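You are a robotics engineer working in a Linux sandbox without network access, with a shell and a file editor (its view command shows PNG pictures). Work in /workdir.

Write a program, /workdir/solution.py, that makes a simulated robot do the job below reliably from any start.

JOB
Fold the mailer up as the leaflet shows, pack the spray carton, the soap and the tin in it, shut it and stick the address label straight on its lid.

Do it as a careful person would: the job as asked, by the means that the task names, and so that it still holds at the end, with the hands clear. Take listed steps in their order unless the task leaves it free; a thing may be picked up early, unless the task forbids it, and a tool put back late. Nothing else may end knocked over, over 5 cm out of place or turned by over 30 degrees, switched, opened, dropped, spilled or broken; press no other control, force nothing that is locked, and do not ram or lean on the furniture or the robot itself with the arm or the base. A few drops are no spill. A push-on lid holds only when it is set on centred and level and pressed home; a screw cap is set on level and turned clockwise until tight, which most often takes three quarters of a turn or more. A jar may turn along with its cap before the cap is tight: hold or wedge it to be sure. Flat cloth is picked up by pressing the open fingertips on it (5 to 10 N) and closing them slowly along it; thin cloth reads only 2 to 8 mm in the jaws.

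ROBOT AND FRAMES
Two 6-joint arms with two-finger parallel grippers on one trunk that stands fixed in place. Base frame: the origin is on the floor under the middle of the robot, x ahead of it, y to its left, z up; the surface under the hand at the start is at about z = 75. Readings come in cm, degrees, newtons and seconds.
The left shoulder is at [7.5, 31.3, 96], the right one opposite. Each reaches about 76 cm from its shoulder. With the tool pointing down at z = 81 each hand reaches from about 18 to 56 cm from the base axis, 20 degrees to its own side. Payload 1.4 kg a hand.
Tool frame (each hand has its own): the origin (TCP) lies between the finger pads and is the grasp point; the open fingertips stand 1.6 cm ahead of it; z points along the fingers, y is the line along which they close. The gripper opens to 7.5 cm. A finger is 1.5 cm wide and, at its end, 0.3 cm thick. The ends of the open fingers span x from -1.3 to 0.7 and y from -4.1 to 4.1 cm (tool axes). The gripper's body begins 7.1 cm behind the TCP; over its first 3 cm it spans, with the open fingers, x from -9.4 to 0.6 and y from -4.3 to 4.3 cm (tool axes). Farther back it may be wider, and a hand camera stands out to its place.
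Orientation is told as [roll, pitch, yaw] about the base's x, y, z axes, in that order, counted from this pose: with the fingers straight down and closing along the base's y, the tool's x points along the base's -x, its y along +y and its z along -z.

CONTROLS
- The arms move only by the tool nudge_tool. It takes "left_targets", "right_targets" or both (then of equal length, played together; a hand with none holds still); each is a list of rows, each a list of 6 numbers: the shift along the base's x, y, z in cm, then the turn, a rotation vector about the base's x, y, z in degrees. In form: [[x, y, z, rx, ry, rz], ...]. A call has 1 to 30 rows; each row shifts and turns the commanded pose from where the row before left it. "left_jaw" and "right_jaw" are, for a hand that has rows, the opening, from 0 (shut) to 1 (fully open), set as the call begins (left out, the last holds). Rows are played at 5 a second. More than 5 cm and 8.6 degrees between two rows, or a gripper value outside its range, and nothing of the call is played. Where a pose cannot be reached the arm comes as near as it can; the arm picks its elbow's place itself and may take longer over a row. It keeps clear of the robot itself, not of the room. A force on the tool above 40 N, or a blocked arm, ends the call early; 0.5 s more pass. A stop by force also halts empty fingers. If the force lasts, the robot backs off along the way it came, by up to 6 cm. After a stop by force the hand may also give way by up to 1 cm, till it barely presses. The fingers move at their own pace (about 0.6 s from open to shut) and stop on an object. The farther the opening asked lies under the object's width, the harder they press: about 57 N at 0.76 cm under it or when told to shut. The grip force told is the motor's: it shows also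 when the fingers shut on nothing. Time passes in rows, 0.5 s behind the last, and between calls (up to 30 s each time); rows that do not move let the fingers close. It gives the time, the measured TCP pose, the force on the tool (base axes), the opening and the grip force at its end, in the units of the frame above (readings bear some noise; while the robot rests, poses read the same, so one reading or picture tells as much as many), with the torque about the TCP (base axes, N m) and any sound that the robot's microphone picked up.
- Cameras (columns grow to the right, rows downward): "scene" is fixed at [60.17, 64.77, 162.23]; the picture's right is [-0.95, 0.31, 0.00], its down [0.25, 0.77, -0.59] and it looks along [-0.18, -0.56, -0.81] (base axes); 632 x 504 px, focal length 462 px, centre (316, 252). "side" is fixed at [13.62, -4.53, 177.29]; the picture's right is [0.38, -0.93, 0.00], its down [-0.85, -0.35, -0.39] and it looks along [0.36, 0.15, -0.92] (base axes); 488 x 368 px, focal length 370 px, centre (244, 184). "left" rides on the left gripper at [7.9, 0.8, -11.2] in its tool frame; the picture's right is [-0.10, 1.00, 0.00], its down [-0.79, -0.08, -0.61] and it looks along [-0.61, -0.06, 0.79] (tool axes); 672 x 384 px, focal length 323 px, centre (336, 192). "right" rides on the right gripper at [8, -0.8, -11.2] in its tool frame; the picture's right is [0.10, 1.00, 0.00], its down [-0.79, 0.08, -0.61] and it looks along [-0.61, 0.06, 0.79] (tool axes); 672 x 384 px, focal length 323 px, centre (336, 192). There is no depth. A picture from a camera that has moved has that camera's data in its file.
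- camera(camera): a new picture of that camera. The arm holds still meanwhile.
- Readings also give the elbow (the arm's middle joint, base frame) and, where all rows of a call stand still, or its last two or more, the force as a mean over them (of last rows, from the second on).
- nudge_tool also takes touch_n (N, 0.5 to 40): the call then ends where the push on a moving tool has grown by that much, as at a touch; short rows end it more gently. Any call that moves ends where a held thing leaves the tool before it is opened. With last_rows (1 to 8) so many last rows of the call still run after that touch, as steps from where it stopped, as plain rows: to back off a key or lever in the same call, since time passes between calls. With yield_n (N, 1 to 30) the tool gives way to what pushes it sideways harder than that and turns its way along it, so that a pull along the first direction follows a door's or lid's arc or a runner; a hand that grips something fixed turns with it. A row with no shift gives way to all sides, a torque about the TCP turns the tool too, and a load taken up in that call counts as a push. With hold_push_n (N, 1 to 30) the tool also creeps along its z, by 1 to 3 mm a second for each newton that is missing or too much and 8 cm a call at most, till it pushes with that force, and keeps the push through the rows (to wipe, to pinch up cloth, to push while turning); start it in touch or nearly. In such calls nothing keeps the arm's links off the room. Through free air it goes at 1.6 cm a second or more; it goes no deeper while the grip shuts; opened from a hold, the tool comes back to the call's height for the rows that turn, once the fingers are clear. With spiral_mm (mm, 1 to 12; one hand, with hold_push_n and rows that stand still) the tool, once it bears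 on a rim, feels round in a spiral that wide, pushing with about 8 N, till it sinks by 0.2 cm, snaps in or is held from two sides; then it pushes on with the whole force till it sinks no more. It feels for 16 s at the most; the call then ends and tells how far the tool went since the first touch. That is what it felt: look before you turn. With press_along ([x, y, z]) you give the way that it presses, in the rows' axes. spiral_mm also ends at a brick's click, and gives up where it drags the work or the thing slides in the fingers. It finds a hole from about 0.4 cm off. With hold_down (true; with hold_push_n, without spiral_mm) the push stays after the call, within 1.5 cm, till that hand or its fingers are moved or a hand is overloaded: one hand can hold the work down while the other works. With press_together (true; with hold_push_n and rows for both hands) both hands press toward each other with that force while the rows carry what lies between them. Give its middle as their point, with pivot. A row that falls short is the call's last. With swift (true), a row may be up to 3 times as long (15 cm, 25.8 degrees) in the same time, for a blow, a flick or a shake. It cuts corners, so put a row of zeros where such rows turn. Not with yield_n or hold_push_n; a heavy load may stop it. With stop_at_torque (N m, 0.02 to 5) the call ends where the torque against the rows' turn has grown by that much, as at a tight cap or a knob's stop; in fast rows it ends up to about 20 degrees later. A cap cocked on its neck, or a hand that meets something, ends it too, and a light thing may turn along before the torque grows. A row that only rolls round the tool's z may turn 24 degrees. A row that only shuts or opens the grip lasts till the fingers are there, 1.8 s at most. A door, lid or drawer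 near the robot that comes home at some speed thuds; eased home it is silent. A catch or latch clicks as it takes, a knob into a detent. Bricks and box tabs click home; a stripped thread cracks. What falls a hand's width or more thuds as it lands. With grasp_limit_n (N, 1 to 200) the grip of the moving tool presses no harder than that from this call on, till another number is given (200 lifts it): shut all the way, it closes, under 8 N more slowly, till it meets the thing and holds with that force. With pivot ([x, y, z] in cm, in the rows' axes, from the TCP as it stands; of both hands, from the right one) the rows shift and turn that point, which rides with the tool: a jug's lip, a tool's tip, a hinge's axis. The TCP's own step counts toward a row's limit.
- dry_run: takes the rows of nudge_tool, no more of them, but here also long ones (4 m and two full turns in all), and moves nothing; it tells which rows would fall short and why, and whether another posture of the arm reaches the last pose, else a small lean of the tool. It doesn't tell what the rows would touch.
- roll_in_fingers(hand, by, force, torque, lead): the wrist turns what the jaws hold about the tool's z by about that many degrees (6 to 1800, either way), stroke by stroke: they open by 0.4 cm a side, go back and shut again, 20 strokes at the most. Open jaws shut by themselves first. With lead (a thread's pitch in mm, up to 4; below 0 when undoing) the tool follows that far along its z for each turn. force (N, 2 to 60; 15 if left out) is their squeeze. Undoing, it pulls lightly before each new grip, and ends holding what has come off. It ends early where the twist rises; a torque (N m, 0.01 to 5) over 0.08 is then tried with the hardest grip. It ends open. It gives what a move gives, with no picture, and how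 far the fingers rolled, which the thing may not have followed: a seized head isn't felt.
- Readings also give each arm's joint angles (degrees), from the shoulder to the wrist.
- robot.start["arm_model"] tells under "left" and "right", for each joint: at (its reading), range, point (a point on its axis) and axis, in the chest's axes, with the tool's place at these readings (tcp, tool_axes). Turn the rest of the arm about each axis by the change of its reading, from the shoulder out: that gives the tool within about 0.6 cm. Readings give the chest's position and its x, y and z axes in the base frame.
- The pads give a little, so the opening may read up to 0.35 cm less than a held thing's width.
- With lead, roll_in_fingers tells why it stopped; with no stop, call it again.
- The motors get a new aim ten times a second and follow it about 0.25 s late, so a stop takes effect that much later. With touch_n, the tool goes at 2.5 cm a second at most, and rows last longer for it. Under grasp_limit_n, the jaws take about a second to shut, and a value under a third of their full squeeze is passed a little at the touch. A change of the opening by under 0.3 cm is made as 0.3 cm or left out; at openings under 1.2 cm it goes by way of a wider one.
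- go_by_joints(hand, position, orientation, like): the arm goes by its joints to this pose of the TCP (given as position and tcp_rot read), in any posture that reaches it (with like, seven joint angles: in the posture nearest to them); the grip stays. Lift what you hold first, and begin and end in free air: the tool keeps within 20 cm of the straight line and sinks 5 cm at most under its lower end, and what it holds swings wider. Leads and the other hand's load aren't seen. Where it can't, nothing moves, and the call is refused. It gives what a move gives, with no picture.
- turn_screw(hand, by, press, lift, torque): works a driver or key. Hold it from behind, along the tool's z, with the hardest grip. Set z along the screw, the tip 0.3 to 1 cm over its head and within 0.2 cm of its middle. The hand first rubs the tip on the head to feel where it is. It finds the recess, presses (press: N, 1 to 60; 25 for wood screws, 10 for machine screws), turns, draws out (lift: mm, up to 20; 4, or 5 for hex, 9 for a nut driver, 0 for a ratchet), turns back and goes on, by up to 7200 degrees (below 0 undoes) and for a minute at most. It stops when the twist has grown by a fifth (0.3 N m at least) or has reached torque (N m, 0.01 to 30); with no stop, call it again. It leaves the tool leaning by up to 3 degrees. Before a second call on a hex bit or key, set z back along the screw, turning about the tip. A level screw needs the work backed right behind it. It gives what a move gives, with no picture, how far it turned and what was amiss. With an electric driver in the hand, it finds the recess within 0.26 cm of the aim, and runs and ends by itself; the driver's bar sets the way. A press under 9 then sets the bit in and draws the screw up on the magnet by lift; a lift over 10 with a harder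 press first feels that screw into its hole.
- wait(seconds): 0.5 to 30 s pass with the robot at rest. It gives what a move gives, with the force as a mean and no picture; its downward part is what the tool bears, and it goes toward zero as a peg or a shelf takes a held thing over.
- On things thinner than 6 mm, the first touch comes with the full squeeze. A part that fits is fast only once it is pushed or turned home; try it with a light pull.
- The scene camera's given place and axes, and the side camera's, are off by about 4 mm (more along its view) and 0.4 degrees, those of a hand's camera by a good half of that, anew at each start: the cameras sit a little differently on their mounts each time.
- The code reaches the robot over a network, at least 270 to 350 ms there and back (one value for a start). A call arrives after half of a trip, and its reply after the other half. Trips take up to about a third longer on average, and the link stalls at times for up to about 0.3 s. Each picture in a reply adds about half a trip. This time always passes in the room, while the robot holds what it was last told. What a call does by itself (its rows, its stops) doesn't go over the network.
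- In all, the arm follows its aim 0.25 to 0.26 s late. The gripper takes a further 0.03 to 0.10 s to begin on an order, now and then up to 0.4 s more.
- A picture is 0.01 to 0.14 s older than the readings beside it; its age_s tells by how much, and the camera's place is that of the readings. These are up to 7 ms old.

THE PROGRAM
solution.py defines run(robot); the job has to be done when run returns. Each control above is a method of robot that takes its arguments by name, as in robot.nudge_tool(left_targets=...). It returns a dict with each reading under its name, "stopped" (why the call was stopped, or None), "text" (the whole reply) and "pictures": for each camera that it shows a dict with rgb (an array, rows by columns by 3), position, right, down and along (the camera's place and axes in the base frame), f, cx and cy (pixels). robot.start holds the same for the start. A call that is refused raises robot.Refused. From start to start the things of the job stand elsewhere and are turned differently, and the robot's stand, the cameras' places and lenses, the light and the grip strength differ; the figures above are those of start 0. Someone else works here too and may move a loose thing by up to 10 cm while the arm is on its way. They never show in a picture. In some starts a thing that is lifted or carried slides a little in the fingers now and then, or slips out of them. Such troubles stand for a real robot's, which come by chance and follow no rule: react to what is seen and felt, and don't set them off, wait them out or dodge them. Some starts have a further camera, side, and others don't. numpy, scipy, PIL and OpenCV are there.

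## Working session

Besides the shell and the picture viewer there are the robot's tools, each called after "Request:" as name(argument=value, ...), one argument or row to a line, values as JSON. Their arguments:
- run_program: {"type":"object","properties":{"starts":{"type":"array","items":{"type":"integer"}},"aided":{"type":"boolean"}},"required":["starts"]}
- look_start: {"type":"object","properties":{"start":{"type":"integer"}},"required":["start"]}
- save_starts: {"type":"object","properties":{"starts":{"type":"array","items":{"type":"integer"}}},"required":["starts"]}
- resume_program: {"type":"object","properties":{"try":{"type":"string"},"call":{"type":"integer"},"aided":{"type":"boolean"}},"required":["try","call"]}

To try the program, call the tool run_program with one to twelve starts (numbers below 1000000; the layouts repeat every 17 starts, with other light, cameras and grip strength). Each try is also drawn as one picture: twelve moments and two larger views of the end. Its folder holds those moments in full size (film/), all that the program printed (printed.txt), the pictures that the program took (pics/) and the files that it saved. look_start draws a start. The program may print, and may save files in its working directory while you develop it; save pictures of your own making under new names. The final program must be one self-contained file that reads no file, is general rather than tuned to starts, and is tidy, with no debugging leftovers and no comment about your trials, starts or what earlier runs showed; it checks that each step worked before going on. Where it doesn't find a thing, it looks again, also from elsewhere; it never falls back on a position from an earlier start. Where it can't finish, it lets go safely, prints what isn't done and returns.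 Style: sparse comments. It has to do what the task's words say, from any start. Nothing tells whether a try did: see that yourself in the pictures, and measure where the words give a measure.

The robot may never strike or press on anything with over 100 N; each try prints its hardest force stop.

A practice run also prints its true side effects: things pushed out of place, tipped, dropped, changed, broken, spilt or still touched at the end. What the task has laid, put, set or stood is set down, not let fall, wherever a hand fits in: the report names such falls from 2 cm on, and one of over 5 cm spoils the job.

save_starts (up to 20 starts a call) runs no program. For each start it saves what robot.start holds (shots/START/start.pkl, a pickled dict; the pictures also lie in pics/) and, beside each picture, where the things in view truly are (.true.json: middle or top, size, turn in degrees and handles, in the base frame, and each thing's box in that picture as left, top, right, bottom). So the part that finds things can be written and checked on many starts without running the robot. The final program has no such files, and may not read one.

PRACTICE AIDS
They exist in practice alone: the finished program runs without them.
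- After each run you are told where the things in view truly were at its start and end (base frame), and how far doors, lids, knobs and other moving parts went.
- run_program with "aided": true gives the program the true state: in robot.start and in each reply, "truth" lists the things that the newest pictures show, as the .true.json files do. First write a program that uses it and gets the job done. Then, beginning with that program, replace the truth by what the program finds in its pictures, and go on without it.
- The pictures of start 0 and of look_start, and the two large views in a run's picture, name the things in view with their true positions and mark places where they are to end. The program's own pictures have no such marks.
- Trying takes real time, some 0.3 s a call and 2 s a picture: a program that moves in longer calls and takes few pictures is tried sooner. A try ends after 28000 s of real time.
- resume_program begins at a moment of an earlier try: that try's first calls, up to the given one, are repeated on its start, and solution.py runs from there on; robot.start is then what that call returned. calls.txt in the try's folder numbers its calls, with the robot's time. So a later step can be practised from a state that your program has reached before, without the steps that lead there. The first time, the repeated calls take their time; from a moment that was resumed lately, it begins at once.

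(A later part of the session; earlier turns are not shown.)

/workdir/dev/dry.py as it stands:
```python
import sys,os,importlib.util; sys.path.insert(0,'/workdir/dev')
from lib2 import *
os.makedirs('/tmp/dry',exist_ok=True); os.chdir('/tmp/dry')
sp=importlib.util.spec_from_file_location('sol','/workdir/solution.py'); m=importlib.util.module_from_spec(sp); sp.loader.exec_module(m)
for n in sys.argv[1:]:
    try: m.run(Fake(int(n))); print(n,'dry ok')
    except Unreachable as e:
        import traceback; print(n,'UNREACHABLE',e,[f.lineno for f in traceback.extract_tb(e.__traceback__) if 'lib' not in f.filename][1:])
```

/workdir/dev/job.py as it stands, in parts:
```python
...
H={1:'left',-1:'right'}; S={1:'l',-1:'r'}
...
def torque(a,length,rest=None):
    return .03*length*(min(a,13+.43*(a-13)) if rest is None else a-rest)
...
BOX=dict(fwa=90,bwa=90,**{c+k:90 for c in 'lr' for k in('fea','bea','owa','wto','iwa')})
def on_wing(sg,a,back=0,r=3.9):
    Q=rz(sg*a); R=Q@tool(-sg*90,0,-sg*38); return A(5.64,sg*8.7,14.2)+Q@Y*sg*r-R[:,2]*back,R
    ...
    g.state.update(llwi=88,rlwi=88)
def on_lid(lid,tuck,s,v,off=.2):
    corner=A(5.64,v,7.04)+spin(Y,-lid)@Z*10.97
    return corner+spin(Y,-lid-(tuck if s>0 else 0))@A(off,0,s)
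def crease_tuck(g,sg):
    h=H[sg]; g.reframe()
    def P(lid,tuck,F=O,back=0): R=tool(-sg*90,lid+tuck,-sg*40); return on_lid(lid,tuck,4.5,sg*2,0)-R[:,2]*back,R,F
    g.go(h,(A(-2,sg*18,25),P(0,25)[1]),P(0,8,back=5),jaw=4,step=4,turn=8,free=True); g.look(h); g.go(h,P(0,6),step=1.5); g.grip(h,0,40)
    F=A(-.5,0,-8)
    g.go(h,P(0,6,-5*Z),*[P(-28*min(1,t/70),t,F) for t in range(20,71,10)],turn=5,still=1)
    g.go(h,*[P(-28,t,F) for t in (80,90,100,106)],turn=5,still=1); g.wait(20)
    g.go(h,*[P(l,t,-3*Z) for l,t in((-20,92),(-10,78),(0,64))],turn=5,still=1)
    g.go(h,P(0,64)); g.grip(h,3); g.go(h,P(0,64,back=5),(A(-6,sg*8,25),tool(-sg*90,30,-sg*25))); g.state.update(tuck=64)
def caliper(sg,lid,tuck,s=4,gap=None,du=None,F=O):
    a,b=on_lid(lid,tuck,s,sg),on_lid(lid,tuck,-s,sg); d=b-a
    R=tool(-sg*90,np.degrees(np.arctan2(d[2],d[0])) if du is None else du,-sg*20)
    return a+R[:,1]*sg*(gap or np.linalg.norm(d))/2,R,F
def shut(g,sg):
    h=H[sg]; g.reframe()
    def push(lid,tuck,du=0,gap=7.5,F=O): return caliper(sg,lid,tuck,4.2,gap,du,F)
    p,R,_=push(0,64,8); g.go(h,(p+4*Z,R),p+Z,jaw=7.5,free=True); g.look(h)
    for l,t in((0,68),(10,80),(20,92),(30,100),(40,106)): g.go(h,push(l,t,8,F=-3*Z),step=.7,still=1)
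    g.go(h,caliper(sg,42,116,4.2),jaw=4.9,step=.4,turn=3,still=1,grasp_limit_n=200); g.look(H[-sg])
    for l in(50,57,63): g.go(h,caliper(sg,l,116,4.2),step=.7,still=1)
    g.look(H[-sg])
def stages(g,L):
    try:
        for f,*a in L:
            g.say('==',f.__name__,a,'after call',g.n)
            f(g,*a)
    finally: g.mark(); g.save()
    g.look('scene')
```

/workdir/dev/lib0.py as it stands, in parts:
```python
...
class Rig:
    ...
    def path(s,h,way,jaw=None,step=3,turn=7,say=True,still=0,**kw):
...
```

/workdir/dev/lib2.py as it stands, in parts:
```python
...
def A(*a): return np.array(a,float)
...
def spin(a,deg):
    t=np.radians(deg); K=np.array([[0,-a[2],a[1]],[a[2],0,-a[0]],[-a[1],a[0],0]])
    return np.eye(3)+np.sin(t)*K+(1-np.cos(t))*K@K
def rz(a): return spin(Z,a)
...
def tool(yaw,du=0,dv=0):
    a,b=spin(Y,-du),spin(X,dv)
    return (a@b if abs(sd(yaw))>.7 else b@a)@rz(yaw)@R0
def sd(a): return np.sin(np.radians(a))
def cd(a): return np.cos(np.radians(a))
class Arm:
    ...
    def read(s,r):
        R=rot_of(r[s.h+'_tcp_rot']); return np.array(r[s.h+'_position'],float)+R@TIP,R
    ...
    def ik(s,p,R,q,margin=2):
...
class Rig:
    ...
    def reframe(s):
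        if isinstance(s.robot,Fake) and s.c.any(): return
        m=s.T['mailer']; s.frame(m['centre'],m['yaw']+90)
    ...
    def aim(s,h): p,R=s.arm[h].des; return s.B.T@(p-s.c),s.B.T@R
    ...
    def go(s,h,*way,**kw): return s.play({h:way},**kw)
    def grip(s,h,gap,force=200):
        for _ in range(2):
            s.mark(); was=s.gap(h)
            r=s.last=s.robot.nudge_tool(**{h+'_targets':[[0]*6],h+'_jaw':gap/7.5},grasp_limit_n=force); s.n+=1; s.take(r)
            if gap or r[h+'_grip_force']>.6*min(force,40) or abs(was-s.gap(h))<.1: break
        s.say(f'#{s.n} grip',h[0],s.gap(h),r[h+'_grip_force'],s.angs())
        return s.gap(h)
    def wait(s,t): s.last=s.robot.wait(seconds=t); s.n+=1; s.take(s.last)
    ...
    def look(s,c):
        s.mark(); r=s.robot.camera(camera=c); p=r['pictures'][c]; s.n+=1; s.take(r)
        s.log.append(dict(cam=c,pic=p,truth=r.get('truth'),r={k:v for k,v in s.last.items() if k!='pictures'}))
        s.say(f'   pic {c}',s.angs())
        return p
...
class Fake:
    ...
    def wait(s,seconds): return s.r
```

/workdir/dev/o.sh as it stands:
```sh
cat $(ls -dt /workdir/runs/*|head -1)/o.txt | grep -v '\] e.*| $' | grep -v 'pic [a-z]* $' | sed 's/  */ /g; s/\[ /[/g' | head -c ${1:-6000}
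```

```bash
cd /workdir; python3 - <<'E'
s=open('dev/job.py').read()
a=s.index("def on_wing("); b=s.index("def on_lid(")
open('dev/job_old.py','a').write(s[a:b])
s=s[:a]+'''def hold_lid(g,sg):
    h=H[sg]; R=tool(-sg*90,0,-sg*45); p=A(5.64,sg*3.6,16.8); g.reframe()
    g.go(h,(A(4,sg*18,25),R),p-R[:,2]*10,jaw=5,step=4,turn=8,free=True,say=False); g.go(h,p,step=1.5,free=True); g.grip(h,0); g.go(h,(p,R,-6*Z),say=False)
def drop_lid(g,sg):
    h=H[sg]; p,R=g.aim(h); g.go(h,p,say=False); g.grip(h,4.7); g.go(h,p-R[:,2]*10,A(7,sg*19,21),say=False)
def wing(g,sg,r=4.2):
    h,o=H[sg],H[-sg]; g.reframe(); g.state.update(BOX); R=tool(-sg*90,0,-sg*55)
    def P(a,G=4.7,k=1,r=r):
        Q=rz(sg*a); return A(5.64,sg*8.7,13.6)+Q@A(.2,sg*r,0)+X*G/2,R,Q@X*-k*torque(max(a,0),10)/r*A(a<90,1,0)
    g.go(h,P(-12,r=10),P(-20),jaw=4.7,step=3,turn=8,free=True)
    g.go(h,*[P(a) for a in(0,20,40,60,80,100,115)],step=.8,still=1,brace=o)
    for a in(138,160):
        G=r*sd(a)-.2*cd(a)+.15; g.go(h,P(a,G),jaw=G,step=.6,still=1,brace=o)
    g.go(h,P(160,7.5,0)[0]-X*(7.5-G),jaw=7.5,step=1,brace=o,still=1); g.state[S[sg]+'lwi']=90
    g.go(h,g.aim(h)[0]+sg*9*Y,A(4,sg*18,20))
'''+s[b:]
open('dev/job.py','w').write(s)
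E
cat > solution.py <<'E'
import sys; sys.path.insert(0,'/workdir/dev')
from job import *
def run(robot):
    g=Rig(robot,70,203)
    stages(g,[(hold_lid,-1),(wing,1),(hold_lid,1),(drop_lid,-1),(wing,-1),(drop_lid,1)])
E
python3 dev/dry.py 3
cat > /tmp/t.py <<'E'
import sys; sys.path.insert(0,'/workdir/dev')
from job import *
g=Rig(Fake(3))
for x0,y0 in((37,5),(41.5,7),(41.5,2)):
  for sg in(1,-1):
    for lean in(35,45,55):
        a=g.arm[H[sg]]; q=a.q; last=None
        for t in range(0,140,5):
            p=A(x0,y0,75)+on_lid(0,t,4.5,sg*2,0); R=tool(-sg*90,t,-sg*lean); q,e=a.ik(p,R,q)
            if e>.15 or q[2]<36:
                if t>20: break
            else: last=t
        print(x0,y0,H[sg],lean,last,q)
E
cd /tmp/dry; python3 /tmp/t.py
```

```text
  L 198 r 2 finger+:li[1-2] finger+:tuck[1-2] finger-:li[1-2] finger-:tuck[1-2] tip+:li[1-2] tip+:tuck[1-2] tip-:li[1-2] tip-:tuck[1-2]
  L 206 l 14 finger-:llwi[1-2] tip-:llwi[2-2]
  L 208 l 3 finger+:li[1-2] finger+:llwi[1-2] finger+:tuck[1-1] tip+:li[1-3]
  L 208 l 2 finger+:li[1-1] finger+:llwi[1-1] finger+:tuck[1-1] tip+:li[1-2]
  L 209 l 3 finger+:li[3-3] tip+:li[3-3]
  L 210 l 8 finger+:li[1-1] tip+:li[1-1]
3 UNREACHABLE left [ 40.8  23.4 100. ] z[ 0.   -0.71 -0.71] q[ -5.11  18.76  79.45  86.    45.23 -97.21] [5, 239, 198]
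37 5 left 35 80 [ 47.79  21.31 166.25 -86.   102.65 -86.19]
37 5 left 45 80 [ 39.44  21.47 169.14 -86.    84.34 -86.8 ]
37 5 left 55 80 [ 30.49  22.41 169.26 -86.    65.41 -87.23]
37 5 right 35 85 [ 60.86  34.88 146.43 -86.   115.86 -89.99]
37 5 right 45 85 [ 55.4   33.69 151.02 -86.   100.4  -89.99]
37 5 right 55 80 [ 48.81  27.08 152.88 -86.    83.71 -86.21]
41.5 7 left 35 80 [ 36.51  22.8  161.33 -86.    91.4  -87.02]
41.5 7 left 45 80 [ 28.66  23.18 162.34 -86.    73.57 -87.5 ]
41.5 7 left 55 80 [ 20.96  24.36 160.82 -86.    55.89 -87.86]
41.5 7 right 35 90 [ 55.77  44.01 135.51 -86.   110.61 -94.4 ]
41.5 7 right 45 85 [ 50.88  36.82 139.95 -86.    95.88 -90.  ]
41.5 7 right 55 85 [ 45.19  36.28 141.65 -86.    80.19 -90.  ]
41.5 2 left 35 85 [ 45.14  32.98 154.23 -86.   100.14 -89.98]
41.5 2 left 45 80 [ 38.26  25.35 155.6  -86.    83.16 -86.88]
41.5 2 left 55 80 [ 31.15  26.15 155.44 -86.    66.07 -87.17]
41.5 2 right 35 85 [ 50.54  34.92 146.3  -86.   105.54 -89.99]
41.5 2 right 45 85 [ 44.61  34.08 149.47 -86.    89.61 -90.  ]
41.5 2 right 55 85 [ 38.11  33.87 150.28 -86.    73.11 -90.  ]
```

```bash
cd /workdir; python3 - <<'E'
s=open('dev/job.py').read()
s=s.replace("R=tool(-sg*90,0,-sg*45); p=A(5.64,sg*3.6,16.8); g.reframe()","R=tool(-sg*90,0,-sg*52); p=A(5.64,sg*3.4,16.8); g.reframe()")
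s=s.replace("g.go(h,(A(4,sg*18,25),R),p-R[:,2]*10,jaw=5,step=4,turn=8,free=True,say=False); g.go(h,p,step=1.5,free=True)","g.go(h,(A(3,sg*20,19),R),A(5.64,sg*11,19.5),jaw=5,step=4,turn=8,free=True,say=False); g.go(h,A(5.64,sg*6,18.7),p,step=1.5,free=True)")
s=s.replace("g.go(h,p-R[:,2]*10,A(7,sg*19,21),say=False)","g.go(h,A(5.64,sg*6,18.7),A(5.64,sg*11,19.5),A(7,sg*19,19),say=False)").replace("g.aim(h)[0]+sg*9*Y,A(4,sg*18,20))","g.aim(h)[0]+sg*9*Y,A(3,sg*18,18))")
open('dev/job.py','w').write(s)
E
python3 dev/dry.py 3
```

```text
  L 198 r 2 finger+:li[1-2] finger+:tuck[1-2] finger-:li[1-2] finger-:tuck[1-2] tip+:li[1-2] tip+:tuck[1-2] tip-:li[1-2] tip-:tuck[1-2]
  L 206 l 14 finger-:llwi[1-2] tip-:llwi[2-2]
  L 208 l 3 finger+:li[1-2] finger+:llwi[1-2] finger+:tuck[1-1] tip+:li[1-3]
  L 208 l 2 finger+:li[1-1] finger+:llwi[1-1] finger+:tuck[1-1] tip+:li[1-2]
  L 209 l 3 finger+:li[3-3] tip+:li[3-3]
  L 210 l 7 finger+:li[1-1] tip+:li[1-1]
  L 198 l 2 finger+:li[1-2] finger+:tuck[1-2] finger-:li[1-2] finger-:tuck[1-2] tip+:li[1-2] tip+:tuck[1-2] tip-:li[1-2] tip-:tuck[1-2]
  L 200 r 2 finger+:li[1-2] finger+:tuck[1-2] finger-:li[1-2] finger-:tuck[1-2] tip+:li[1-2] tip+:tuck[1-2] tip-:li[1-2] tip-:tuck[1-2]
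  L 206 r 14 finger+:rlwi[1-2] tip+:rlwi[2-2]
  L 208 r 3 finger-:li[1-2] finger-:rlwi[1-2] finger-:tuck[1-1] tip-:li[1-3]
  L 208 r 2 finger-:li[1-1] finger-:rlwi[1-1] finger-:tuck[1-1] tip-:li[1-2]
  L 209 r 3 finger-:li[3-3] tip-:li[3-3]
  L 210 r 7 finger-:li[1-1] tip-:li[1-1]
  L 200 l 2 finger+:li[1-2] finger+:tuck[1-2] finger-:li[1-2] finger-:tuck[1-2] tip+:li[1-2] tip+:tuck[1-2] tip-:li[1-2] tip-:tuck[1-2]
3 dry ok
```

Request:
resume_program(
  try="070_start3",
  call=203,
  aided=true,
)

```text
start 3: the program ran to its end; ended at 515 s after 27 calls; force stops 0; side effects: none; picture: runs/074_start3/film.png
truly, at the start (base frame, cm): mailer middle [40.2, 9.3, 75.1], turned -89.0 degrees; spray carton middle [42.0, 47.9, 75.9], turned -149.0 degrees; mailer inside top [40.6, 9.3, 75.3], turned -89.0 degrees; soap middle [31.4, -19.2, 75.8], turned 57.0 degrees; tin middle [29.3, 31.5, 75.8], turned 24.0 degrees; address label middle [54.8, -23.6, 82.5], turned -67.0 degrees; mailer left front ear middle [30.9, 21.1, 75.1], turned to -0.0 degrees (shut 90.0, open 0.0); mailer right front ear middle [31.5, -2.9, 75.1], turned to -0.0 degrees (shut 90.0, open 0.0); mailer left outer wall middle [39.9, 22.6, 75.1], turned to -0.0 degrees (shut 90.0, open 0.0); mailer left wall top middle [39.8, 26.3, 75.1], turned to 0.0 degrees (shut 90.0, open 0.0); mailer left inner wall middle [39.7, 30.1, 75.1], turned to 0.0 degrees (shut 90.0, open 0.0); mailer front wall middle [31.1, 9.1, 75.1], turned to 0.0 degrees (shut 90.0, open 0.0); mailer right wall top middle [40.6, -7.8, 75.1], turned to 0.0 degrees (shut 90.0, open 0.0); mailer right outer wall middle [40.5, -4.0, 75.1], turned to -0.0 degrees (shut 90.0, open 0.0); mailer right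 inner wall middle [40.6, -11.5, 75.1], turned to 0.0 degrees (shut 90.0, open 0.0); mailer left back ear middle [48.9, 21.5, 75.1], turned to 0.0 degrees (shut 90.0, open 0.0)
truly, at the end (base frame, cm): mailer middle [36.1, 5.3, 75.1], turned -88.0 degrees; spray carton middle [39.0, 7.6, 77.2], turned 99.0 degrees; mailer inside top [36.5, 5.3, 75.3], turned -88.0 degrees; soap middle [36.2, 1.0, 76.1], turned 90.0 degrees; tin middle [35.4, 10.0, 76.1], turned -67.0 degrees; address label middle [54.8, -23.6, 82.5], turned -67.0 degrees; mailer right lid wing middle [39.4, -3.5, 87.5], turned to 86.0 degrees (shut 90.0, open 0.0); mailer left lid wing middle [38.8, 14.2, 87.5], turned to 88.4 degrees (shut 90.0, open 0.0); mailer right wall top middle [36.4, -4.2, 82.1], turned to 89.1 degrees (shut 90.0, open 0.0); mailer left wall top middle [35.7, 14.8, 82.1], turned to 86.6 degrees (shut 90.0, open 0.0); mailer right outer wall middle [36.4, -4.6, 78.6], turned to 89.6 degrees (shut 90.0, open 0.0); mailer right inner wall middle [36.4, -3.8, 78.7], turned to 90.3 degrees (shut 90.0, open 0.0); mailer tuck flap middle [41.6, 5.5, 96.1], turned to 0.6 degrees (shut 90.0, open 0.0); mailer lid middle [41.7, 5.5, 87.5], turned to 0.1 degrees (shut 90.0, open 0.0); mailer left outer wall middle [35.7, 15.1, 78.6], turned to 89.6 degrees (shut 90.0, open 0.0); mailer left inner wall middle [35.8, 14.4, 78.7], turned to 92.8 degrees (shut 90.0, open 0.0)
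truly, parts that move: mailer left front ear turns from 90 (shut) to 0 (open) degrees: -0 at the start, -0 to 89.5 on the way, 89.5 at the end; mailer right front ear turns from 90 (shut) to 0 (open) degrees: -0 at the start, -0 to 89.5 on the way, 89.5 at the end; mailer left outer wall turns from 90 (shut) to 0 (open) degrees: -0 at the start, -0 to 89.6 on the way, 89.6 at the end; mailer left wall top turns from 90 (shut) to 0 (open) degrees: 0 at the start, 0 to 88.4 on the way, 86.6 at the end; mailer left inner wall turns from 90 (shut) to 0 (open) degrees: 0 at the start, 0 to 92.8 on the way, 92.8 at the end; mailer front wall turns from 90 (shut) to 0 (open) degrees: 0 at the start, 0 to 89.5 on the way, 89.5 at the end; mailer right wall top turns from 90 (shut) to 0 (open) degrees: 0 at the start, 0 to 90.7 on the way, 89.1 at the end; mailer right outer wall turns from 90 (shut) to 0 (open) degrees: -0 at the start, -0 to 89.8 on the way, 89.6 at the end
```

```bash
cd /workdir; sh dev/o.sh 7000
```

```text
== hold_lid [-1] after call 203
#205 r [5.6 -3.4 16.8] e [0. 0.1 -0.1] F [-1 -2 2] g 4.99 | @=(36.8, 5.4, 75.1, 0, 0) bwa=89 fwa=89 lbea=90 lfea=90 li=-2 liwa=92 lowa=90 lwto=87 rbea=90 rfea=90 riwa=90 rlwi=1 rowa=90 rwto=89 tfl=-1
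#206 grip r 0.23 57.2 @=(36.7, 5.5, 75.2, 0, 0)
== wing [1] after call 207
#209 l [4.1 7.1 13.6] e [0.1 -0.7 0.6] F [0 1 0] g 4.67 | @=(36.5, 5.4, 75.2, 1, 0) llwi=121 tfl=0
#210 l [4.2 5.7 13.6] e [0.4 -0.3 0.4] F [2 3 0] g 3.1 | @=(36.4, 5.3, 75.2, 2, 0) bwa=90 llwi=142 tfl=1
#211 l [4.9 4.8 13.6] e [0.3 -0.2 0.2] F [1 2 0] g 1.51 | @=(36.3, 5.3, 75.2, 2, 0) llwi=166
#212 l [2. 4.8 13.6] e [0.4 -0.1 0.5] F [6 2 0] g 7.51 | @=(36.2, 5.4, 75.2, 2, 0) li=-3 llwi=88
#213 l [3. 18. 18.] e [-0.1 -0.1 -0.3] F [-5 -4 -2] g 7.51 | @=(36.2, 5.4, 75.2, 1, 0)
== hold_lid [1] after call 213
#215 l [5.6 3.4 16.8] e [0.2 -0.1 0.1] F [1 1 2] g 4.99 | @=(36.2, 5.5, 75.2, 1, 0)
#216 grip l 0.26 57.0 @=(36.2, 5.4, 75.2, 2, 0) li=-2 tfl=2
== drop_lid [-1] after call 217
#219 grip r 4.7 0.0 @=(36.2, 5.4, 75.2, 3, 0) li=-1
== wing [-1] after call 220
#221 r [9.6 -12.6 13.6] e [0.2 -0. 0.2] F [5 0 0] g 4.7 | fwa=90 tfl=1
#222 r [4.1 -7.1 13.6] e [-0.8 1. 0.4] F [-3 -3 0] g 4.7 | li=0 rlwi=119
#223 r [4.2 -5.7 13.6] e [-0.3 0.7 0.4] F [-3 -3 0] g 3.1 | @=(36.1, 5.3, 75.2, 2, 0) rlwi=142
#224 r [4.9 -4.8 13.6] e [-0.3 0.4 0.2] F [-7 -4 -1] g 1.83 | @=(36.1, 5.3, 75.1, 2, 0) rlwi=162
#225 r [2. -4.8 13.6] e [0.1 0.2 0.4] F [4 1 -1] g 7.51 | rlwi=86
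== drop_lid [1] after call 226
#228 grip l 4.7 0.1 
```

```bash
cd /workdir; python3 - <<'E'
s=open('dev/job.py').read()
a=s.index("def crease_tuck("); b=s.index("def stages(")
s=s[:a]+'''def crease_tuck(g,sg):
    h=H[sg]; g.reframe()
    def P(lid,tuck,F=O,back=0): R=tool(-sg*90,lid+tuck,-sg*40); return on_lid(lid,tuck,4.5,sg*2,0)-R[:,2]*back,R,F
    g.go(h,(A(3,sg*17,22),P(0,15)[1]),P(0,4,back=6),jaw=4.5,step=4,turn=8,free=True); g.go(h,P(0,0),step=1.5); g.grip(h,0,40)
    g.go(h,P(0,0,-3*Z),*[P(0,t,-5*Z) for t in range(20,81,10)],turn=5,still=1); g.wait(15)
    g.go(h,*[P(0,t,-F*Z) for t,F in((68,3),(56,1),(48,0))],turn=5,still=1)
    g.grip(h,3); g.go(h,P(0,48,back=5),(A(-2,sg*8,26),tool(-sg*90,25,-sg*25))); g.state.update(tuck=48)
def caliper(sg,lid,tuck,s=4,gap=None,du=None,F=O):
    a,b=on_lid(lid,tuck,s,sg),on_lid(lid,tuck,-s,sg); d=b-a
    R=tool(-sg*90,np.degrees(np.arctan2(d[2],d[0])) if du is None else du,-sg*20)
    return a+R[:,1]*sg*(gap or np.linalg.norm(d))/2,R,F
def shut(g,sg):
    h=H[sg]; g.reframe()
    def push(lid,tuck,du=0,gap=7.5,F=O): return caliper(sg,lid,tuck,4.2,gap,du,F)
    p,R,_=push(0,48,8); g.go(h,(p+2.5*Z,R),p+Z,jaw=7.5,free=True)
    for l,t in((0,54),(6,68),(12,80),(20,92),(30,100),(40,106)): g.go(h,push(l,t,8,F=-3*Z),step=.7,still=1)
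    g.go(h,caliper(sg,42,116,4.2),jaw=4.9,step=.4,turn=3,still=1,grasp_limit_n=200); g.look(H[-sg])
    for l in(50,57,63): g.go(h,caliper(sg,l,116,4.2),step=.7,still=1)
    g.look(H[-sg])
    def top(lid,du,G,F): R=tool(-sg*90,du,-sg*20); return on_lid(lid,0,-4.2,sg)-R[:,1]*sg*G/2,R,-F*Z
    g.go(h,top(64,8,4.9,2),turn=4,still=1); g.go(h,top(66,5,7.5,2),jaw=7.5,still=1)
    for l,F in((75,4),(85,5),(90,10),(90,18)): g.go(h,top(l,0,7.5,F),step=.5,still=1)
    g.wait(15); g.go(h,top(90,0,7.5,0),top(70,0,7.5,0)[0]+5*Z); g.look(H[-sg])
'''+s[b:]
s=s.replace("for a in(138,160):","for a in(138,163):").replace("g.go(h,P(160,7.5,0)[0]-X*(7.5-G),jaw=7.5","g.go(h,P(163,7.5,0)[0]-X*(7.5-G),jaw=7.5")
open('dev/job.py','w').write(s)
E
cat > solution.py <<'E'
import sys; sys.path.insert(0,'/workdir/dev')
from job import *
def watch(g): g.go('right',(A(-4,-24,16),tool(70,0,35)),step=4,turn=8)
def run(robot):
    g=Rig(robot,74,229)
    stages(g,[(watch,),(crease_tuck,1),(shut,1)])
E
python3 dev/dry.py 3; tail -3 runs/074_start3/calls.txt | cut -c1-150
```

```text
  L 218 l 17 finger+:tuck[1-3] finger-:tuck[1-1] tip+:tuck[1-2] tip-:tuck[1-1]
  L 229 l 2 finger-:tuck[2-2] tip-:tuck[1-2]
  L 229 l 4 finger-:tuck[1-2] tip-:tuck[1-2]
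  L 229 l 4 finger+:tuck[4-4] tip+:li[3-4] tip+:tuck[3-4]
  L 229 l 4 finger+:tuck[1-4] tip+:li[1-1] tip+:tuck[1-1]
  L 229 l 3 finger+:tuck[1-3] slide:tuck[1-3]
  L 230 l 3 finger+:tuck[1-3] slide:tuck[1-3]
  L 231 l 2 finger+:tuck[1-1]
  L 236 l 9 finger+:tuck[8-9]
3 dry ok
228 511.8 s nudge_tool
229 514.4 s nudge_tool
230 514.8 s camera
```

Request:
resume_program(
  try="074_start3",
  call=229,
  aided=true,
)

```text
start 3: the program ran to its end; ended at 599 s after 32 calls; force stops 0; side effects: none; picture: runs/075_start3/film.png
truly, at the start (base frame, cm): mailer middle [40.2, 9.3, 75.1], turned -89.0 degrees; spray carton middle [42.0, 47.9, 75.9], turned -149.0 degrees; mailer inside top [40.6, 9.3, 75.3], turned -89.0 degrees; soap middle [31.4, -19.2, 75.8], turned 57.0 degrees; tin middle [29.3, 31.5, 75.8], turned 24.0 degrees; address label middle [54.8, -23.6, 82.5], turned -67.0 degrees; mailer left front ear middle [30.9, 21.1, 75.1], turned to -0.0 degrees (shut 90.0, open 0.0); mailer right front ear middle [31.5, -2.9, 75.1], turned to -0.0 degrees (shut 90.0, open 0.0); mailer left outer wall middle [39.9, 22.6, 75.1], turned to -0.0 degrees (shut 90.0, open 0.0); mailer left wall top middle [39.8, 26.3, 75.1], turned to 0.0 degrees (shut 90.0, open 0.0); mailer left inner wall middle [39.7, 30.1, 75.1], turned to 0.0 degrees (shut 90.0, open 0.0); mailer front wall middle [31.1, 9.1, 75.1], turned to 0.0 degrees (shut 90.0, open 0.0); mailer right wall top middle [40.6, -7.8, 75.1], turned to 0.0 degrees (shut 90.0, open 0.0); mailer right outer wall middle [40.5, -4.0, 75.1], turned to -0.0 degrees (shut 90.0, open 0.0); mailer right inner wall middle [40.6, -11.5, 75.1], turned to 0.0 degrees (shut 90.0, open 0.0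); mailer left back ear middle [48.9, 21.5, 75.1], turned to 0.0 degrees (shut 90.0, open 0.0)
truly, at the end (base frame, cm): mailer middle [38.3, 5.6, 75.1], turned -84.0 degrees; spray carton middle [40.9, 8.2, 77.1], turned 103.0 degrees; mailer inside top [38.7, 5.7, 75.3], turned -84.0 degrees; soap middle [38.4, 1.4, 76.1], turned 96.0 degrees; tin middle [37.0, 10.4, 76.1], turned -63.0 degrees; address label middle [54.8, -23.6, 82.5], turned -67.0 degrees; mailer tuck flap middle [31.6, 4.9, 88.1], turned to 33.9 degrees (shut 90.0, open 0.0); mailer lid middle [39.2, 5.7, 85.1], turned to 55.4 degrees (shut 90.0, open 0.0); mailer left lid wing middle [36.9, 14.3, 82.9], turned to 88.5 degrees (shut 90.0, open 0.0); mailer front wall middle [32.7, 5.1, 78.6], turned to 90.9 degrees (shut 90.0, open 0.0); mailer left wall top middle [37.2, 15.1, 82.1], turned to 86.3 degrees (shut 90.0, open 0.0); mailer right lid wing middle [38.7, -3.1, 82.9], turned to 88.5 degrees (shut 90.0, open 0.0); mailer right wall top middle [39.3, -3.8, 82.1], turned to 89.0 degrees (shut 90.0, open 0.0); mailer left inner wall middle [37.3, 14.7, 78.7], turned to 93.1 degrees (shut 90.0, open 0.0); mailer left outer wall middle [37.2, 15.4, 78.6], turned to 89.6 degrees (shut 90.0, open 0.0); mailer back wall middle [43.8, 6.2, 78.6], turned to 91.1 degrees (shut 90.0, open 0.0)
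truly, parts that move: mailer left front ear turns from 90 (shut) to 0 (open) degrees: -0 at the start, -0 to 89.5 on the way, 89.5 at the end; mailer right front ear turns from 90 (shut) to 0 (open) degrees: -0 at the start, -0 to -0 on the way, -0 at the end; mailer left outer wall turns from 90 (shut) to 0 (open) degrees: -0 at the start, -0 to 89.6 on the way, 89.6 at the end; mailer left wall top turns from 90 (shut) to 0 (open) degrees: 0 at the start, 0 to 87 on the way, 86.3 at the end; mailer left inner wall turns from 90 (shut) to 0 (open) degrees: 0 at the start, 0 to 93.1 on the way, 93.1 at the end; mailer front wall turns from 90 (shut) to 0 (open) degrees: 0 at the start, 0 to 91.1 on the way, 90.9 at the end; mailer right wall top turns from 90 (shut) to 0 (open) degrees: 0 at the start, 0 to 89.4 on the way, 89 at the end; mailer right outer wall turns from 90 (shut) to 0 (open) degrees: -0 at the start, -0 to 89.6 on the way, 89.6 at the end
```

```bash
cd /workdir; sh dev/o.sh 7000
```

```text
== watch [] after call 229
#230 r [-4. -24. 16.] e [0. -0. 0.4] F [5 0 1] g 7.51 | @=(36.1, 5.3, 75.1, 2, 0) bwa=90 fwa=90 lbea=90 lfea=90 liwa=93 llwi=88 lowa=90 lwto=87 rbea=90 rfea=90 riwa=90 rlwi=86 rowa=90 rwto=89 tfl=1
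== crease_tuck [1] after call 230
#233 grip l 0.23 34.8 @=(36.0, 5.2, 75.1, 3, 0)
#234 l [1.2 2. 18.8] e [-0.6 -0.1 -1. ] F [0 0 6] g 0.23 | @=(35.9, 5.3, 75.2, 2, 0) li=5 lwto=86 tfl=73
#236 l [2.3 2. 21. ] e [-0.4 0.5 -0.5] F [-4 2 0] g 0.23 | @=(35.9, 5.7, 75.1, 5, 0) li=2 tfl=45
#237 grip l 3.02 0.0 tfl=42
== shut [1] after call 238
#240 l [6.1 1. 21.2] e [-0.4 0.2 -0.2] F [4 -1 2] g 7.51 | li=5 tfl=49
#241 l [4.2 1. 19.8] e [-0. 0.1 -0.2] F [4 -1 4] g 7.48 | bwa=91 li=12 tfl=54
#242 l [2.9 1. 18.3] e [-0.1 0.1 0.1] F [4 -2 3] g 7.48 | li=19 tfl=61
#243 l [1.6 1. 16.5] e [-0.7 0.2 -0. ] F [3 -3 4] g 7.51 | li=30 rlwi=87 tfl=68
#244 l [0.5 1. 14.5] e [-1.1 0.3 -0.1] F [2 -2 3] g 7.51 | li=42 rlwi=88
#245 l [-0.2 1. 12.6] e [-1.4 0.2 -0.5] F [-1 0 4] g 7.51 | @=(36.3, 5.6, 75.1, 5, 0) li=54 tfl=63
#246 l [-1.1 1. 11.8] e [-0.6 0.1 0.2] F [2 -2 3] g 4.9 | @=(37.9, 5.7, 75.1, 4, 0) li=56 tfl=58
#248 l [-1.7 1. 10.8] e [-0.4 0.1 0.1] F [2 -1 2] g 4.9 | li=63 llwi=89 rlwi=89
#249 l [-2.1 1. 9.9] e [-0.4 0.1 0.1] F [1 -1 2] g 4.9 | li=68
#250 l [-2.4 1. 9.1] e [-0.2 -0.3 0.2] F [-1 3 2] g 4.9 | @=(38.3, 5.7, 75.1, 6, 0) li=73 tfl=53
 pic right li=74
#252 l [-2.8 1. 9.8] e [-0.2 0.1 -0.4] F [-3 1 2] g 4.9 | @=(38.4, 5.7, 75.1, 6, 0) li=72 tfl=42
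#253 l [-4.2 1. 9.6] e [0.4 -0. -0.2] F [4 -2 1] g 7.51 | @=(38.3, 5.7, 75.1, 6, 0) li=71
#254 l [-4.6 1. 9. ] e [0.3 0.1 -0.7] F [0 1 2] g 7.51 | li=80
#255 l [-4.8 1. 7.8] e [0.3 0. -0.5] F [3 0 6] g 7.51 | li=86 tfl=38
#256 l [-4.9 1. 7.2] e [0.3 0.1 -0.1] F [-1 -1 14] g 7.48 | li=87 tfl=32
#257 l [-4.9 1. 7.2] e [0.5 0.3 -0.3] F [-4 2 21] g 7.48 | tfl=26
#259 l [-4.4 1. 14.5] e [-0. 0.4 -0.1] F [-2 2 -2] g 7.51 | @=(38.3, 5.6, 75.1, 6, 0) fwa=91 li=55 llwi=88 rlwi=88 tfl=34
```

```bash
cd /workdir; python3 - <<'E'
s=open('dev/job.py').read()
a=s.index("def crease_tuck("); b=s.index("def stages(")
open('dev/job_old.py','a').write(s[a:b])
s=s[:a]+'''def hold_wing(g,sg):
    h=H[sg]; R=tool(0,60); p=A(1,sg*8.8,12.4); g.reframe()
    g.go(h,(A(-5,sg*16,17),tool(0,35,-sg*15)),(p+A(-4,0,3),R),jaw=4,step=4,turn=8,free=True); g.go(h,p,step=1.5,free=True); g.grip(h,0); g.go(h,(p,R,-3*Z))
def shut(g,sg,r=4.2,T=130):
    h,o=H[sg],H[-sg]; g.reframe(); v=1.5*sg
    def P(lid,t,G,du=0,k=0,r=r):
        R=tool(-sg*90,du,-sg*42); return on_lid(lid,t,r,v)+R[:,1]*sg*G/2,R,spin(Y,-t)@X*-k*torque(max(t,0),16.6)/r*A(t<90,0,.5)
    p,R,_=P(0,-20,5.2,10)
    g.go(h,(p+A(0,sg*15,-2),R),p+sg*8*Y,p,jaw=5.2,step=3,turn=8,free=True)
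    g.go(h,*[P(0,t,5.2,np.interp(t,[0,60],[10,0]),1) for t in(0,20,40,60,80,100,112)],step=.8,still=1,brace=o)
    G=r*sd(T)+.35; g.go(h,P(0,T,G,0,1),jaw=G,step=.6,still=1,brace=o)
    p,R=g.aim(o); g.go(o,p); g.grip(o,3.5); g.go(o,p+A(-4,0,2),(A(-6,-sg*17,14),tool(0,40,sg*15)),(A(-3,-sg*22,15),tool(sg*70,0,sg*35)),step=4,turn=8); g.look(o)
    for L in((10,20,30),(40,50),(58,65)): g.go(h,*[P(l,T,G,min(l*.8,40))[:2]+(-2*Z,) for l in L],step=.7,turn=4,still=1)
    g.look(o)
    def top(lid,du,G,F): R=tool(-sg*90,du,-sg*42); return on_lid(lid,0,-4,v)-R[:,1]*sg*G/2,R,-F*Z
    g.go(h,top(66,5,G,2),turn=4,still=1); g.go(h,top(68,0,7.5,2),jaw=7.5,still=1)
    for l,F in((77,4),(86,5),(90,10),(90,18)): g.go(h,top(l,0,7.5,F),step=.5,still=1)
    g.wait(15); g.go(h,top(90,0,7.5,0),top(70,0,7.5,0)[0]+5*Z); g.look(o)
'''+s[b:]
open('dev/job.py','w').write(s)
E
cat > solution.py <<'E'
import sys; sys.path.insert(0,'/workdir/dev')
from job import *
def run(robot):
    g=Rig(robot,74,229)
    stages(g,[(hold_wing,-1),(shut,1)])
E
python3 dev/dry.py 3
```

```text
  L 216 r 1 finger+:rlwi[1-1] finger-:rlwi[1-1] tip+:rlwi[1-1] tip-:rlwi[1-1]
  L 222 l 8 finger-:tuck[7-8]
  L 223 l 14 finger-:tuck[1-2] slide:tuck[12-14] tip-:tuck[1-2]
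  L 224 l 2 slide:tuck[1-2] tip+:li[2-2]
  L 225 r 1 finger+:rlwi[1-1] finger-:rlwi[1-1] tip+:rlwi[1-1] tip-:rlwi[1-1]
  L 226 l 9 finger+:li[1-3] finger+:tuck[1-4] slide:tuck[1-3] tip+:li[1-2]
3 dry ok
```

```bash
cd /workdir; sed -i 's/p,R,_=P(0,-20,5.2,10)/p,R,_=P(0,-24,5.2,10,r=5.3)/; s/for t in(0,20,40,60,80,100,112)\]/for t in(-10,20,40,60,80,100,112)]/' dev/job.py; python3 dev/dry.py 3 | head -3
```

```text
  L 216 r 1 finger+:rlwi[1-1] finger-:rlwi[1-1] tip+:rlwi[1-1] tip-:rlwi[1-1]
  L 223 l 15 finger-:tuck[1-3] slide:tuck[13-15] tip-:tuck[2-3]
  L 224 l 2 slide:tuck[1-2] tip+:li[2-2]
```

Request:
resume_program(
  try="074_start3",
  call=229,
  aided=true,
)

```text
start 3: the program ran to its end; ended at 576 s after 25 calls; force stops 0; side effects: none; picture: runs/076_start3/film.png
truly, at the start (base frame, cm): mailer middle [40.2, 9.3, 75.1], turned -89.0 degrees; spray carton middle [42.0, 47.9, 75.9], turned -149.0 degrees; mailer inside top [40.6, 9.3, 75.3], turned -89.0 degrees; soap middle [31.4, -19.2, 75.8], turned 57.0 degrees; tin middle [29.3, 31.5, 75.8], turned 24.0 degrees; address label middle [54.8, -23.6, 82.5], turned -67.0 degrees; mailer left front ear middle [30.9, 21.1, 75.1], turned to -0.0 degrees (shut 90.0, open 0.0); mailer right front ear middle [31.5, -2.9, 75.1], turned to -0.0 degrees (shut 90.0, open 0.0); mailer left outer wall middle [39.9, 22.6, 75.1], turned to -0.0 degrees (shut 90.0, open 0.0); mailer left wall top middle [39.8, 26.3, 75.1], turned to 0.0 degrees (shut 90.0, open 0.0); mailer left inner wall middle [39.7, 30.1, 75.1], turned to 0.0 degrees (shut 90.0, open 0.0); mailer front wall middle [31.1, 9.1, 75.1], turned to 0.0 degrees (shut 90.0, open 0.0); mailer right wall top middle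 [40.6, -7.8, 75.1], turned to 0.0 degrees (shut 90.0, open 0.0); mailer right outer wall middle [40.5, -4.0, 75.1], turned to -0.0 degrees (shut 90.0, open 0.0); mailer right inner wall middle [40.6, -11.5, 75.1], turned to 0.0 degrees (shut 90.0, open 0.0); mailer left back ear middle [48.9, 21.5, 75.1], turned to 0.0 degrees (shut 90.0, open 0.0)
truly, at the end (base frame, cm): mailer middle [27.2, -2.0, 75.1], turned -45.0 degrees; spray carton middle [25.6, -0.3, 77.1], turned 138.0 degrees; mailer inside top [27.5, -1.8, 75.3], turned -45.0 degrees; soap middle [28.0, -7.3, 76.1], turned 135.0 degrees; tin middle [21.4, -0.9, 76.1], turned -25.0 degrees; address label middle [54.8, -23.6, 82.5], turned -67.0 degrees; mailer lid middle [30.4, 1.2, 87.5], turned to 8.7 degrees (shut 90.0, open 0.0); mailer tuck flap middle [29.4, 0.2, 95.9], turned to 0.8 degrees (shut 90.0, open 0.0); mailer left lid wing middle [22.4, 5.6, 87.0], turned to 88.1 degrees (shut 90.0, open 0.0); mailer right lid wing middle [35.0, -6.8, 87.0], turned to 85.7 degrees (shut 90.0, open 0.0); mailer right wall top middle [34.0, -8.7, 82.1], turned to 89.0 degrees (shut 90.0, open 0.0); mailer back wall middle [31.1, 1.9, 78.6], turned to 91.1 degrees (shut 90.0, open 0.0); mailer left wall top middle [20.4, 4.6, 82.1], turned to 86.1 degrees (shut 90.0, open 0.0); mailer right front ear middle [31.8, -11.0, 78.5], turned to 89.5 degrees (shut 90.0, open 0.0); mailer right outer wall middle [34.2, -9.0, 78.6], turned to 89.6 degrees (shut 90.0, open 0.0); mailer right inner wall middle [33.7, -8.5, 78.7], turned to 90.4 degrees (shut 90.0, open 0.0)
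truly, parts that move: mailer left front ear turns from 90 (shut) to 0 (open) degrees: -0 at the start, -0 to 90.1 on the way, 90 at the end; mailer right front ear turns from 90 (shut) to 0 (open) degrees: -0 at the start, -0 to 89.5 on the way, 89.5 at the end; mailer left outer wall turns from 90 (shut) to 0 (open) degrees: -0 at the start, -0 to 90.3 on the way, 89.7 at the end; mailer left wall top turns from 90 (shut) to 0 (open) degrees: 0 at the start, 0 to 86.6 on the way, 86.1 at the end; mailer left inner wall turns from 90 (shut) to 0 (open) degrees: 0 at the start, 0 to 93.3 on the way, 93.3 at the end; mailer front wall turns from 90 (shut) to 0 (open) degrees: 0 at the start, 0 to 89.6 on the way, 89.6 at the end; mailer right wall top turns from 90 (shut) to 0 (open) degrees: 0 at the start, 0 to 89.1 on the way, 89 at the end; mailer right outer wall turns from 90 (shut) to 0 (open) degrees: -0 at the start, -0 to 89.6 on the way, 89.6 at the end
```

```bash
cd /workdir; sh dev/o.sh 7000
```

```text
== hold_wing [-1] after call 229
#230 r [-3. -8.8 15.4] e [-0.3 -0.1 0. ] F [-1 -4 1] g 4.0 | @=(36.1, 5.3, 75.1, 2, 0) bwa=90 fwa=90 lbea=90 lfea=90 liwa=92 llwi=88 lowa=90 lwto=87 rbea=90 rfea=90 riwa=90 rlwi=86 rowa=90 rwto=89 tfl=1
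#232 grip r 0.2 57.2 @=(36.3, 5.0, 75.2, 1, 0) lwto=86 rlwi=88
#233 r [1. -8.8 12.4] e [0.3 0.3 0.2] F [-3 -3 3] g 0.2 | @=(36.4, 5.0, 75.1, 2, 0) rlwi=89
== shut [1] after call 233
#235 l [4.3 1.5 16.6] e [1.1 0.6 0. ] F [3 -1 2] g 5.16 | @=(33.9, 2.6, 75.1, 22, 0) bwa=91 rlwi=110 tfl=12
#236 l [4.1 1.5 15.5] e [0.8 0.6 -0.1] F [4 1 3] g 3.57 | @=(33.9, 2.6, 75.1, 23, 0) tfl=11
#238 grip r 3.51 0.0 li=5 rlwi=95 tfl=2
#239 r [-3. -22. 15.] e [0. 0.2 0.1] F [-4 2 0] g 3.51 | @=(33.8, 2.5, 75.1, 23, 0) liwa=93 rlwi=86
#241 l [0.2 1.5 13.4] e [-0.3 0.4 -0.1] F [4 -1 2] g 3.57 | @=(33.3, 2.4, 77.4, 23, 24) li=6
#242 l [-1.6 1.5 11. ] e [-0.1 0.4 0. ] F [2 -2 4] g 3.57 | @=(32.1, 1.8, 79.2, 23, 46) li=3
#243 l [-2. 1.5 8.7] e [1.7 -0.5 2.6] F [1 3 9] g 3.51 | @=(32.1, 0.6, 78.9, 21, 42) li=7
#245 l [-2.4 1.5 9.9] e [-0.5 1. -0.7] F [-4 2 0] g 3.57 | @=(29.2, 1.0, 76.1, 43, 9) li=3 tfl=1
#246 l [-4.5 1.5 9.8] e [0.2 0.8 -0.3] F [4 0 0] g 7.45 | @=(28.1, 0.6, 76.2, 48, 11)
#247 l [-4.9 1.5 8.8] e [0.5 1. -0.5] F [3 2 2] g 7.45 | @=(27.8, 0.0, 75.8, 48, 6) li=8
#248 l [-5. 1.5 7.7] e [0.6 1.1 -0.5] F [3 2 3] g 7.45 | @=(27.5, -0.6, 75.4, 47, 2) li=12
#249 l [-5.1 1.5 7.2] e [0.2 1.9 -1.3] F [4 2 6] g 7.45 | @=(27.3, -0.6, 75.2, 48, 0) li=16
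#250 l [-5.1 1.5 7.2] e [-1.7 4. -3.6] F [5 1 4] g 7.45 | @=(27.3, -0.6, 75.2, 49, 0) li=19
#252 l [-4.6 1.5 14.6] e [-0. 0.4 0.3] F [0 -1 -2] g 7.48 | @=(27.2, -2.0, 75.1, 45, 0) li=9
```

```bash
cd /workdir; python3 - <<'E'
s=open('dev/job.py').read()
a=s.index("def hold_wing("); b=s.index("def shut(")
open('dev/job_old.py','a').write(s[a:b])
s=s[:a]+'''def hold_front(g,sg):
    h=H[sg]; R=tool(-sg*90,0,-sg*45); p=A(-5.64,sg*5.5,5.6); g.reframe()
    g.go(h,(A(-5,sg*17,15),R),p+A(0,sg*2,5),jaw=4,step=4,turn=8,free=True); g.go(h,p,step=1.5,free=True); g.grip(h,0); g.go(h,(p,R,-8*Z))
def drop_front(g,sg):
    h=H[sg]; p,R=g.aim(h); g.go(h,p); g.grip(h,3.5); g.go(h,p+A(0,sg,4),A(-5,sg*17,13))
def crease_tuck(g,sg,back=45):
    h,o=H[sg],H[-sg]; g.reframe()
    def P(lid,tuck,k=1,off=0):
        R=tool(-sg*90,lid+tuck,-sg*40); F=(torque(tuck,16.6)+torque(-lid,17.4))/11*k
        return on_lid(lid,tuck,4.5,sg*2,0)-R[:,2]*off,R,spin(Y,-lid)@X*F
    g.go(h,(A(3,sg*17,22),P(0,15)[1]),P(0,4,0,6),jaw=4.5,step=4,turn=8,free=True); g.go(h,P(0,0),step=1.5); g.grip(h,0)
    g.go(h,*[P(0,t) for t in range(10,71,10)],turn=5,still=1,brace=o)
    for b in(15,30,back): g.go(h,P(-b+7,78+b-7),P(-b,78+b),step=.7,still=1,brace=o)
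    g.wait(15)
    g.go(h,*[P(l,t,k) for l,t,k in((-32,108,.6),(-18,92,.3),(-5,76,0),(5,71,-.2))],step=.8,turn=5,still=1,brace=o)
    g.grip(h,3); g.go(h,P(3,71,0,5),(A(-4,sg*8,24),tool(-sg*90,35,-sg*25))); g.state.update(tuck=71)
'''+s[b:]
open('dev/job.py','w').write(s)
E
cat > solution.py <<'E'
import sys; sys.path.insert(0,'/workdir/dev')
from job import *
def run(robot):
    g=Rig(robot,74,229)
    stages(g,[(hold_front,-1),(crease_tuck,1)])
E
python3 dev/dry.py 3
```

```text
  L 216 r 3 finger+:fwa[1-3] finger-:fwa[1-3] tip+:fwa[1-3] tip-:fwa[1-3]
  L 225 l 14 finger+:tuck[1-2] tip+:tuck[1-1]
  L 226 l 5 finger+:li[5-5] finger+:tuck[5-5] finger-:li[5-5] tip+:li[3-5] tip+:tuck[2-5] tip-:li[3-5] tip-:tuck[3-3]
  L 226 l 5 finger+:li[1-5] finger+:tuck[1-5] finger-:li[1-5] slide:llwi[2-5] tip+:li[1-3] tip+:tuck[1-2] tip-:li[1-3]
  L 228 l 15 finger+:li[1-4] finger+:tuck[1-5] finger-:li[1-4] slide:llwi[1-3] tip+:li[3-6] tip+:tuck[3-7] tip-:li[2-6] tip-:tuck[5-7]
3 UNREACHABLE left [32.99 10.45 95.29] z[ 0.77 -0.6  -0.21] q[ 49.44 -22.23 173.   -49.87 101.06 -77.13] [5, 249, 229]
```

```bash
cd /workdir; sed -i 's/(hold_front,-1),(crease_tuck,1)/(hold_front,1),(crease_tuck,-1)/' solution.py; sed -i 's/g.go(h,P(3,71,0,5),(A(-4,sg\*8,24)/g.go(h,P(3,71,0,4),(A(-3,sg*6,24)/' dev/job.py; python3 dev/dry.py 3 | tail -1
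```

```text
3 dry ok
```

Request:
resume_program(
  try="074_start3",
  call=229,
  aided=true,
)

```text
start 3: the program ran to its end; ended at 562 s after 16 calls; force stops 0; side effects: order box front is still touched; picture: runs/077_start3/film.png
truly, at the start (base frame, cm): mailer middle [40.2, 9.3, 75.1], turned -89.0 degrees; spray carton middle [42.0, 47.9, 75.9], turned -149.0 degrees; mailer inside top [40.6, 9.3, 75.3], turned -89.0 degrees; soap middle [31.4, -19.2, 75.8], turned 57.0 degrees; tin middle [29.3, 31.5, 75.8], turned 24.0 degrees; address label middle [54.8, -23.6, 82.5], turned -67.0 degrees; mailer left front ear middle [30.9, 21.1, 75.1], turned to -0.0 degrees (shut 90.0, open 0.0); mailer right front ear middle [31.5, -2.9, 75.1], turned to -0.0 degrees (shut 90.0, open 0.0); mailer left outer wall middle [39.9, 22.6, 75.1], turned to -0.0 degrees (shut 90.0, open 0.0); mailer left wall top middle [39.8, 26.3, 75.1], turned to 0.0 degrees (shut 90.0, open 0.0); mailer left inner wall middle [39.7, 30.1, 75.1], turned to 0.0 degrees (shut 90.0, open 0.0); mailer front wall middle [31.1, 9.1, 75.1], turned to 0.0 degrees (shut 90.0, open 0.0); mailer right wall top middle [40.6, -7.8, 75.1], turned to 0.0 degrees (shut 90.0, open 0.0); mailer right outer wall middle [40.5, -4.0, 75.1], turned to -0.0 degrees (shut 90.0, open 0.0); mailer right inner wall middle [40.6, -11.5, 75.1], turned to 0.0 degrees (shut 90.0, open 0.0); mailer left back ear middle [48.9, 21.5, 75.1], turned to 0.0 degrees (shut 90.0, open 0.0)
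truly, at the end (base frame, cm): mailer middle [35.8, 5.3, 75.2], turned -87.0 degrees; spray carton middle [38.6, 7.8, 77.1], turned 101.0 degrees; mailer inside top [36.2, 5.4, 75.3], turned -87.0 degrees; soap middle [35.9, 1.1, 76.2], turned 92.0 degrees; tin middle [35.0, 10.1, 76.1], turned -66.0 degrees; address label middle [54.8, -23.6, 82.5], turned -67.0 degrees; mailer left wall top middle [35.2, 14.8, 82.1], turned to 86.3 degrees (shut 90.0, open 0.0); mailer left inner wall middle [35.2, 14.5, 78.7], turned to 93.0 degrees (shut 90.0, open 0.0); mailer front wall middle [30.1, 5.0, 78.6], turned to 89.6 degrees (shut 90.0, open 0.0); mailer left outer wall middle [35.2, 15.2, 78.6], turned to 89.6 degrees (shut 90.0, open 0.0); mailer left lid wing middle [39.3, 14.3, 87.9], turned to 88.3 degrees (shut 90.0, open 0.0); mailer tuck flap middle [40.5, 5.6, 94.2], turned to 73.8 degrees (shut 90.0, open 0.0); mailer back wall middle [41.3, 5.6, 78.6], turned to 91.0 degrees (shut 90.0, open 0.0); mailer right lid wing middle [40.3, -3.3, 87.9], turned to 85.9 degrees (shut 90.0, open 0.0); mailer lid middle [42.3, 5.7, 87.5], turned to -11.5 degrees (shut 90.0, open 0.0); mailer right wall top middle [36.3, -4.2, 82.1], turned to 89.0 degrees (shut 90.0, open 0.0)
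truly, parts that move: mailer left front ear turns from 90 (shut) to 0 (open) degrees: -0 at the start, -0 to 89.5 on the way, 89.5 at the end; mailer right front ear turns from 90 (shut) to 0 (open) degrees: -0 at the start, -0 to -0 on the way, -0 at the end; mailer left outer wall turns from 90 (shut) to 0 (open) degrees: -0 at the start, -0 to 89.6 on the way, 89.6 at the end; mailer left wall top turns from 90 (shut) to 0 (open) degrees: 0 at the start, 0 to 86.6 on the way, 86.3 at the end; mailer left inner wall turns from 90 (shut) to 0 (open) degrees: 0 at the start, 0 to 93 on the way, 93 at the end; mailer front wall turns from 90 (shut) to 0 (open) degrees: 0 at the start, 0 to 89.6 on the way, 89.6 at the end; mailer right wall top turns from 90 (shut) to 0 (open) degrees: 0 at the start, 0 to 89.1 on the way, 89 at the end; mailer right outer wall turns from 90 (shut) to 0 (open) degrees: -0 at the start, -0 to 89.6 on the way, 89.6 at the end
```

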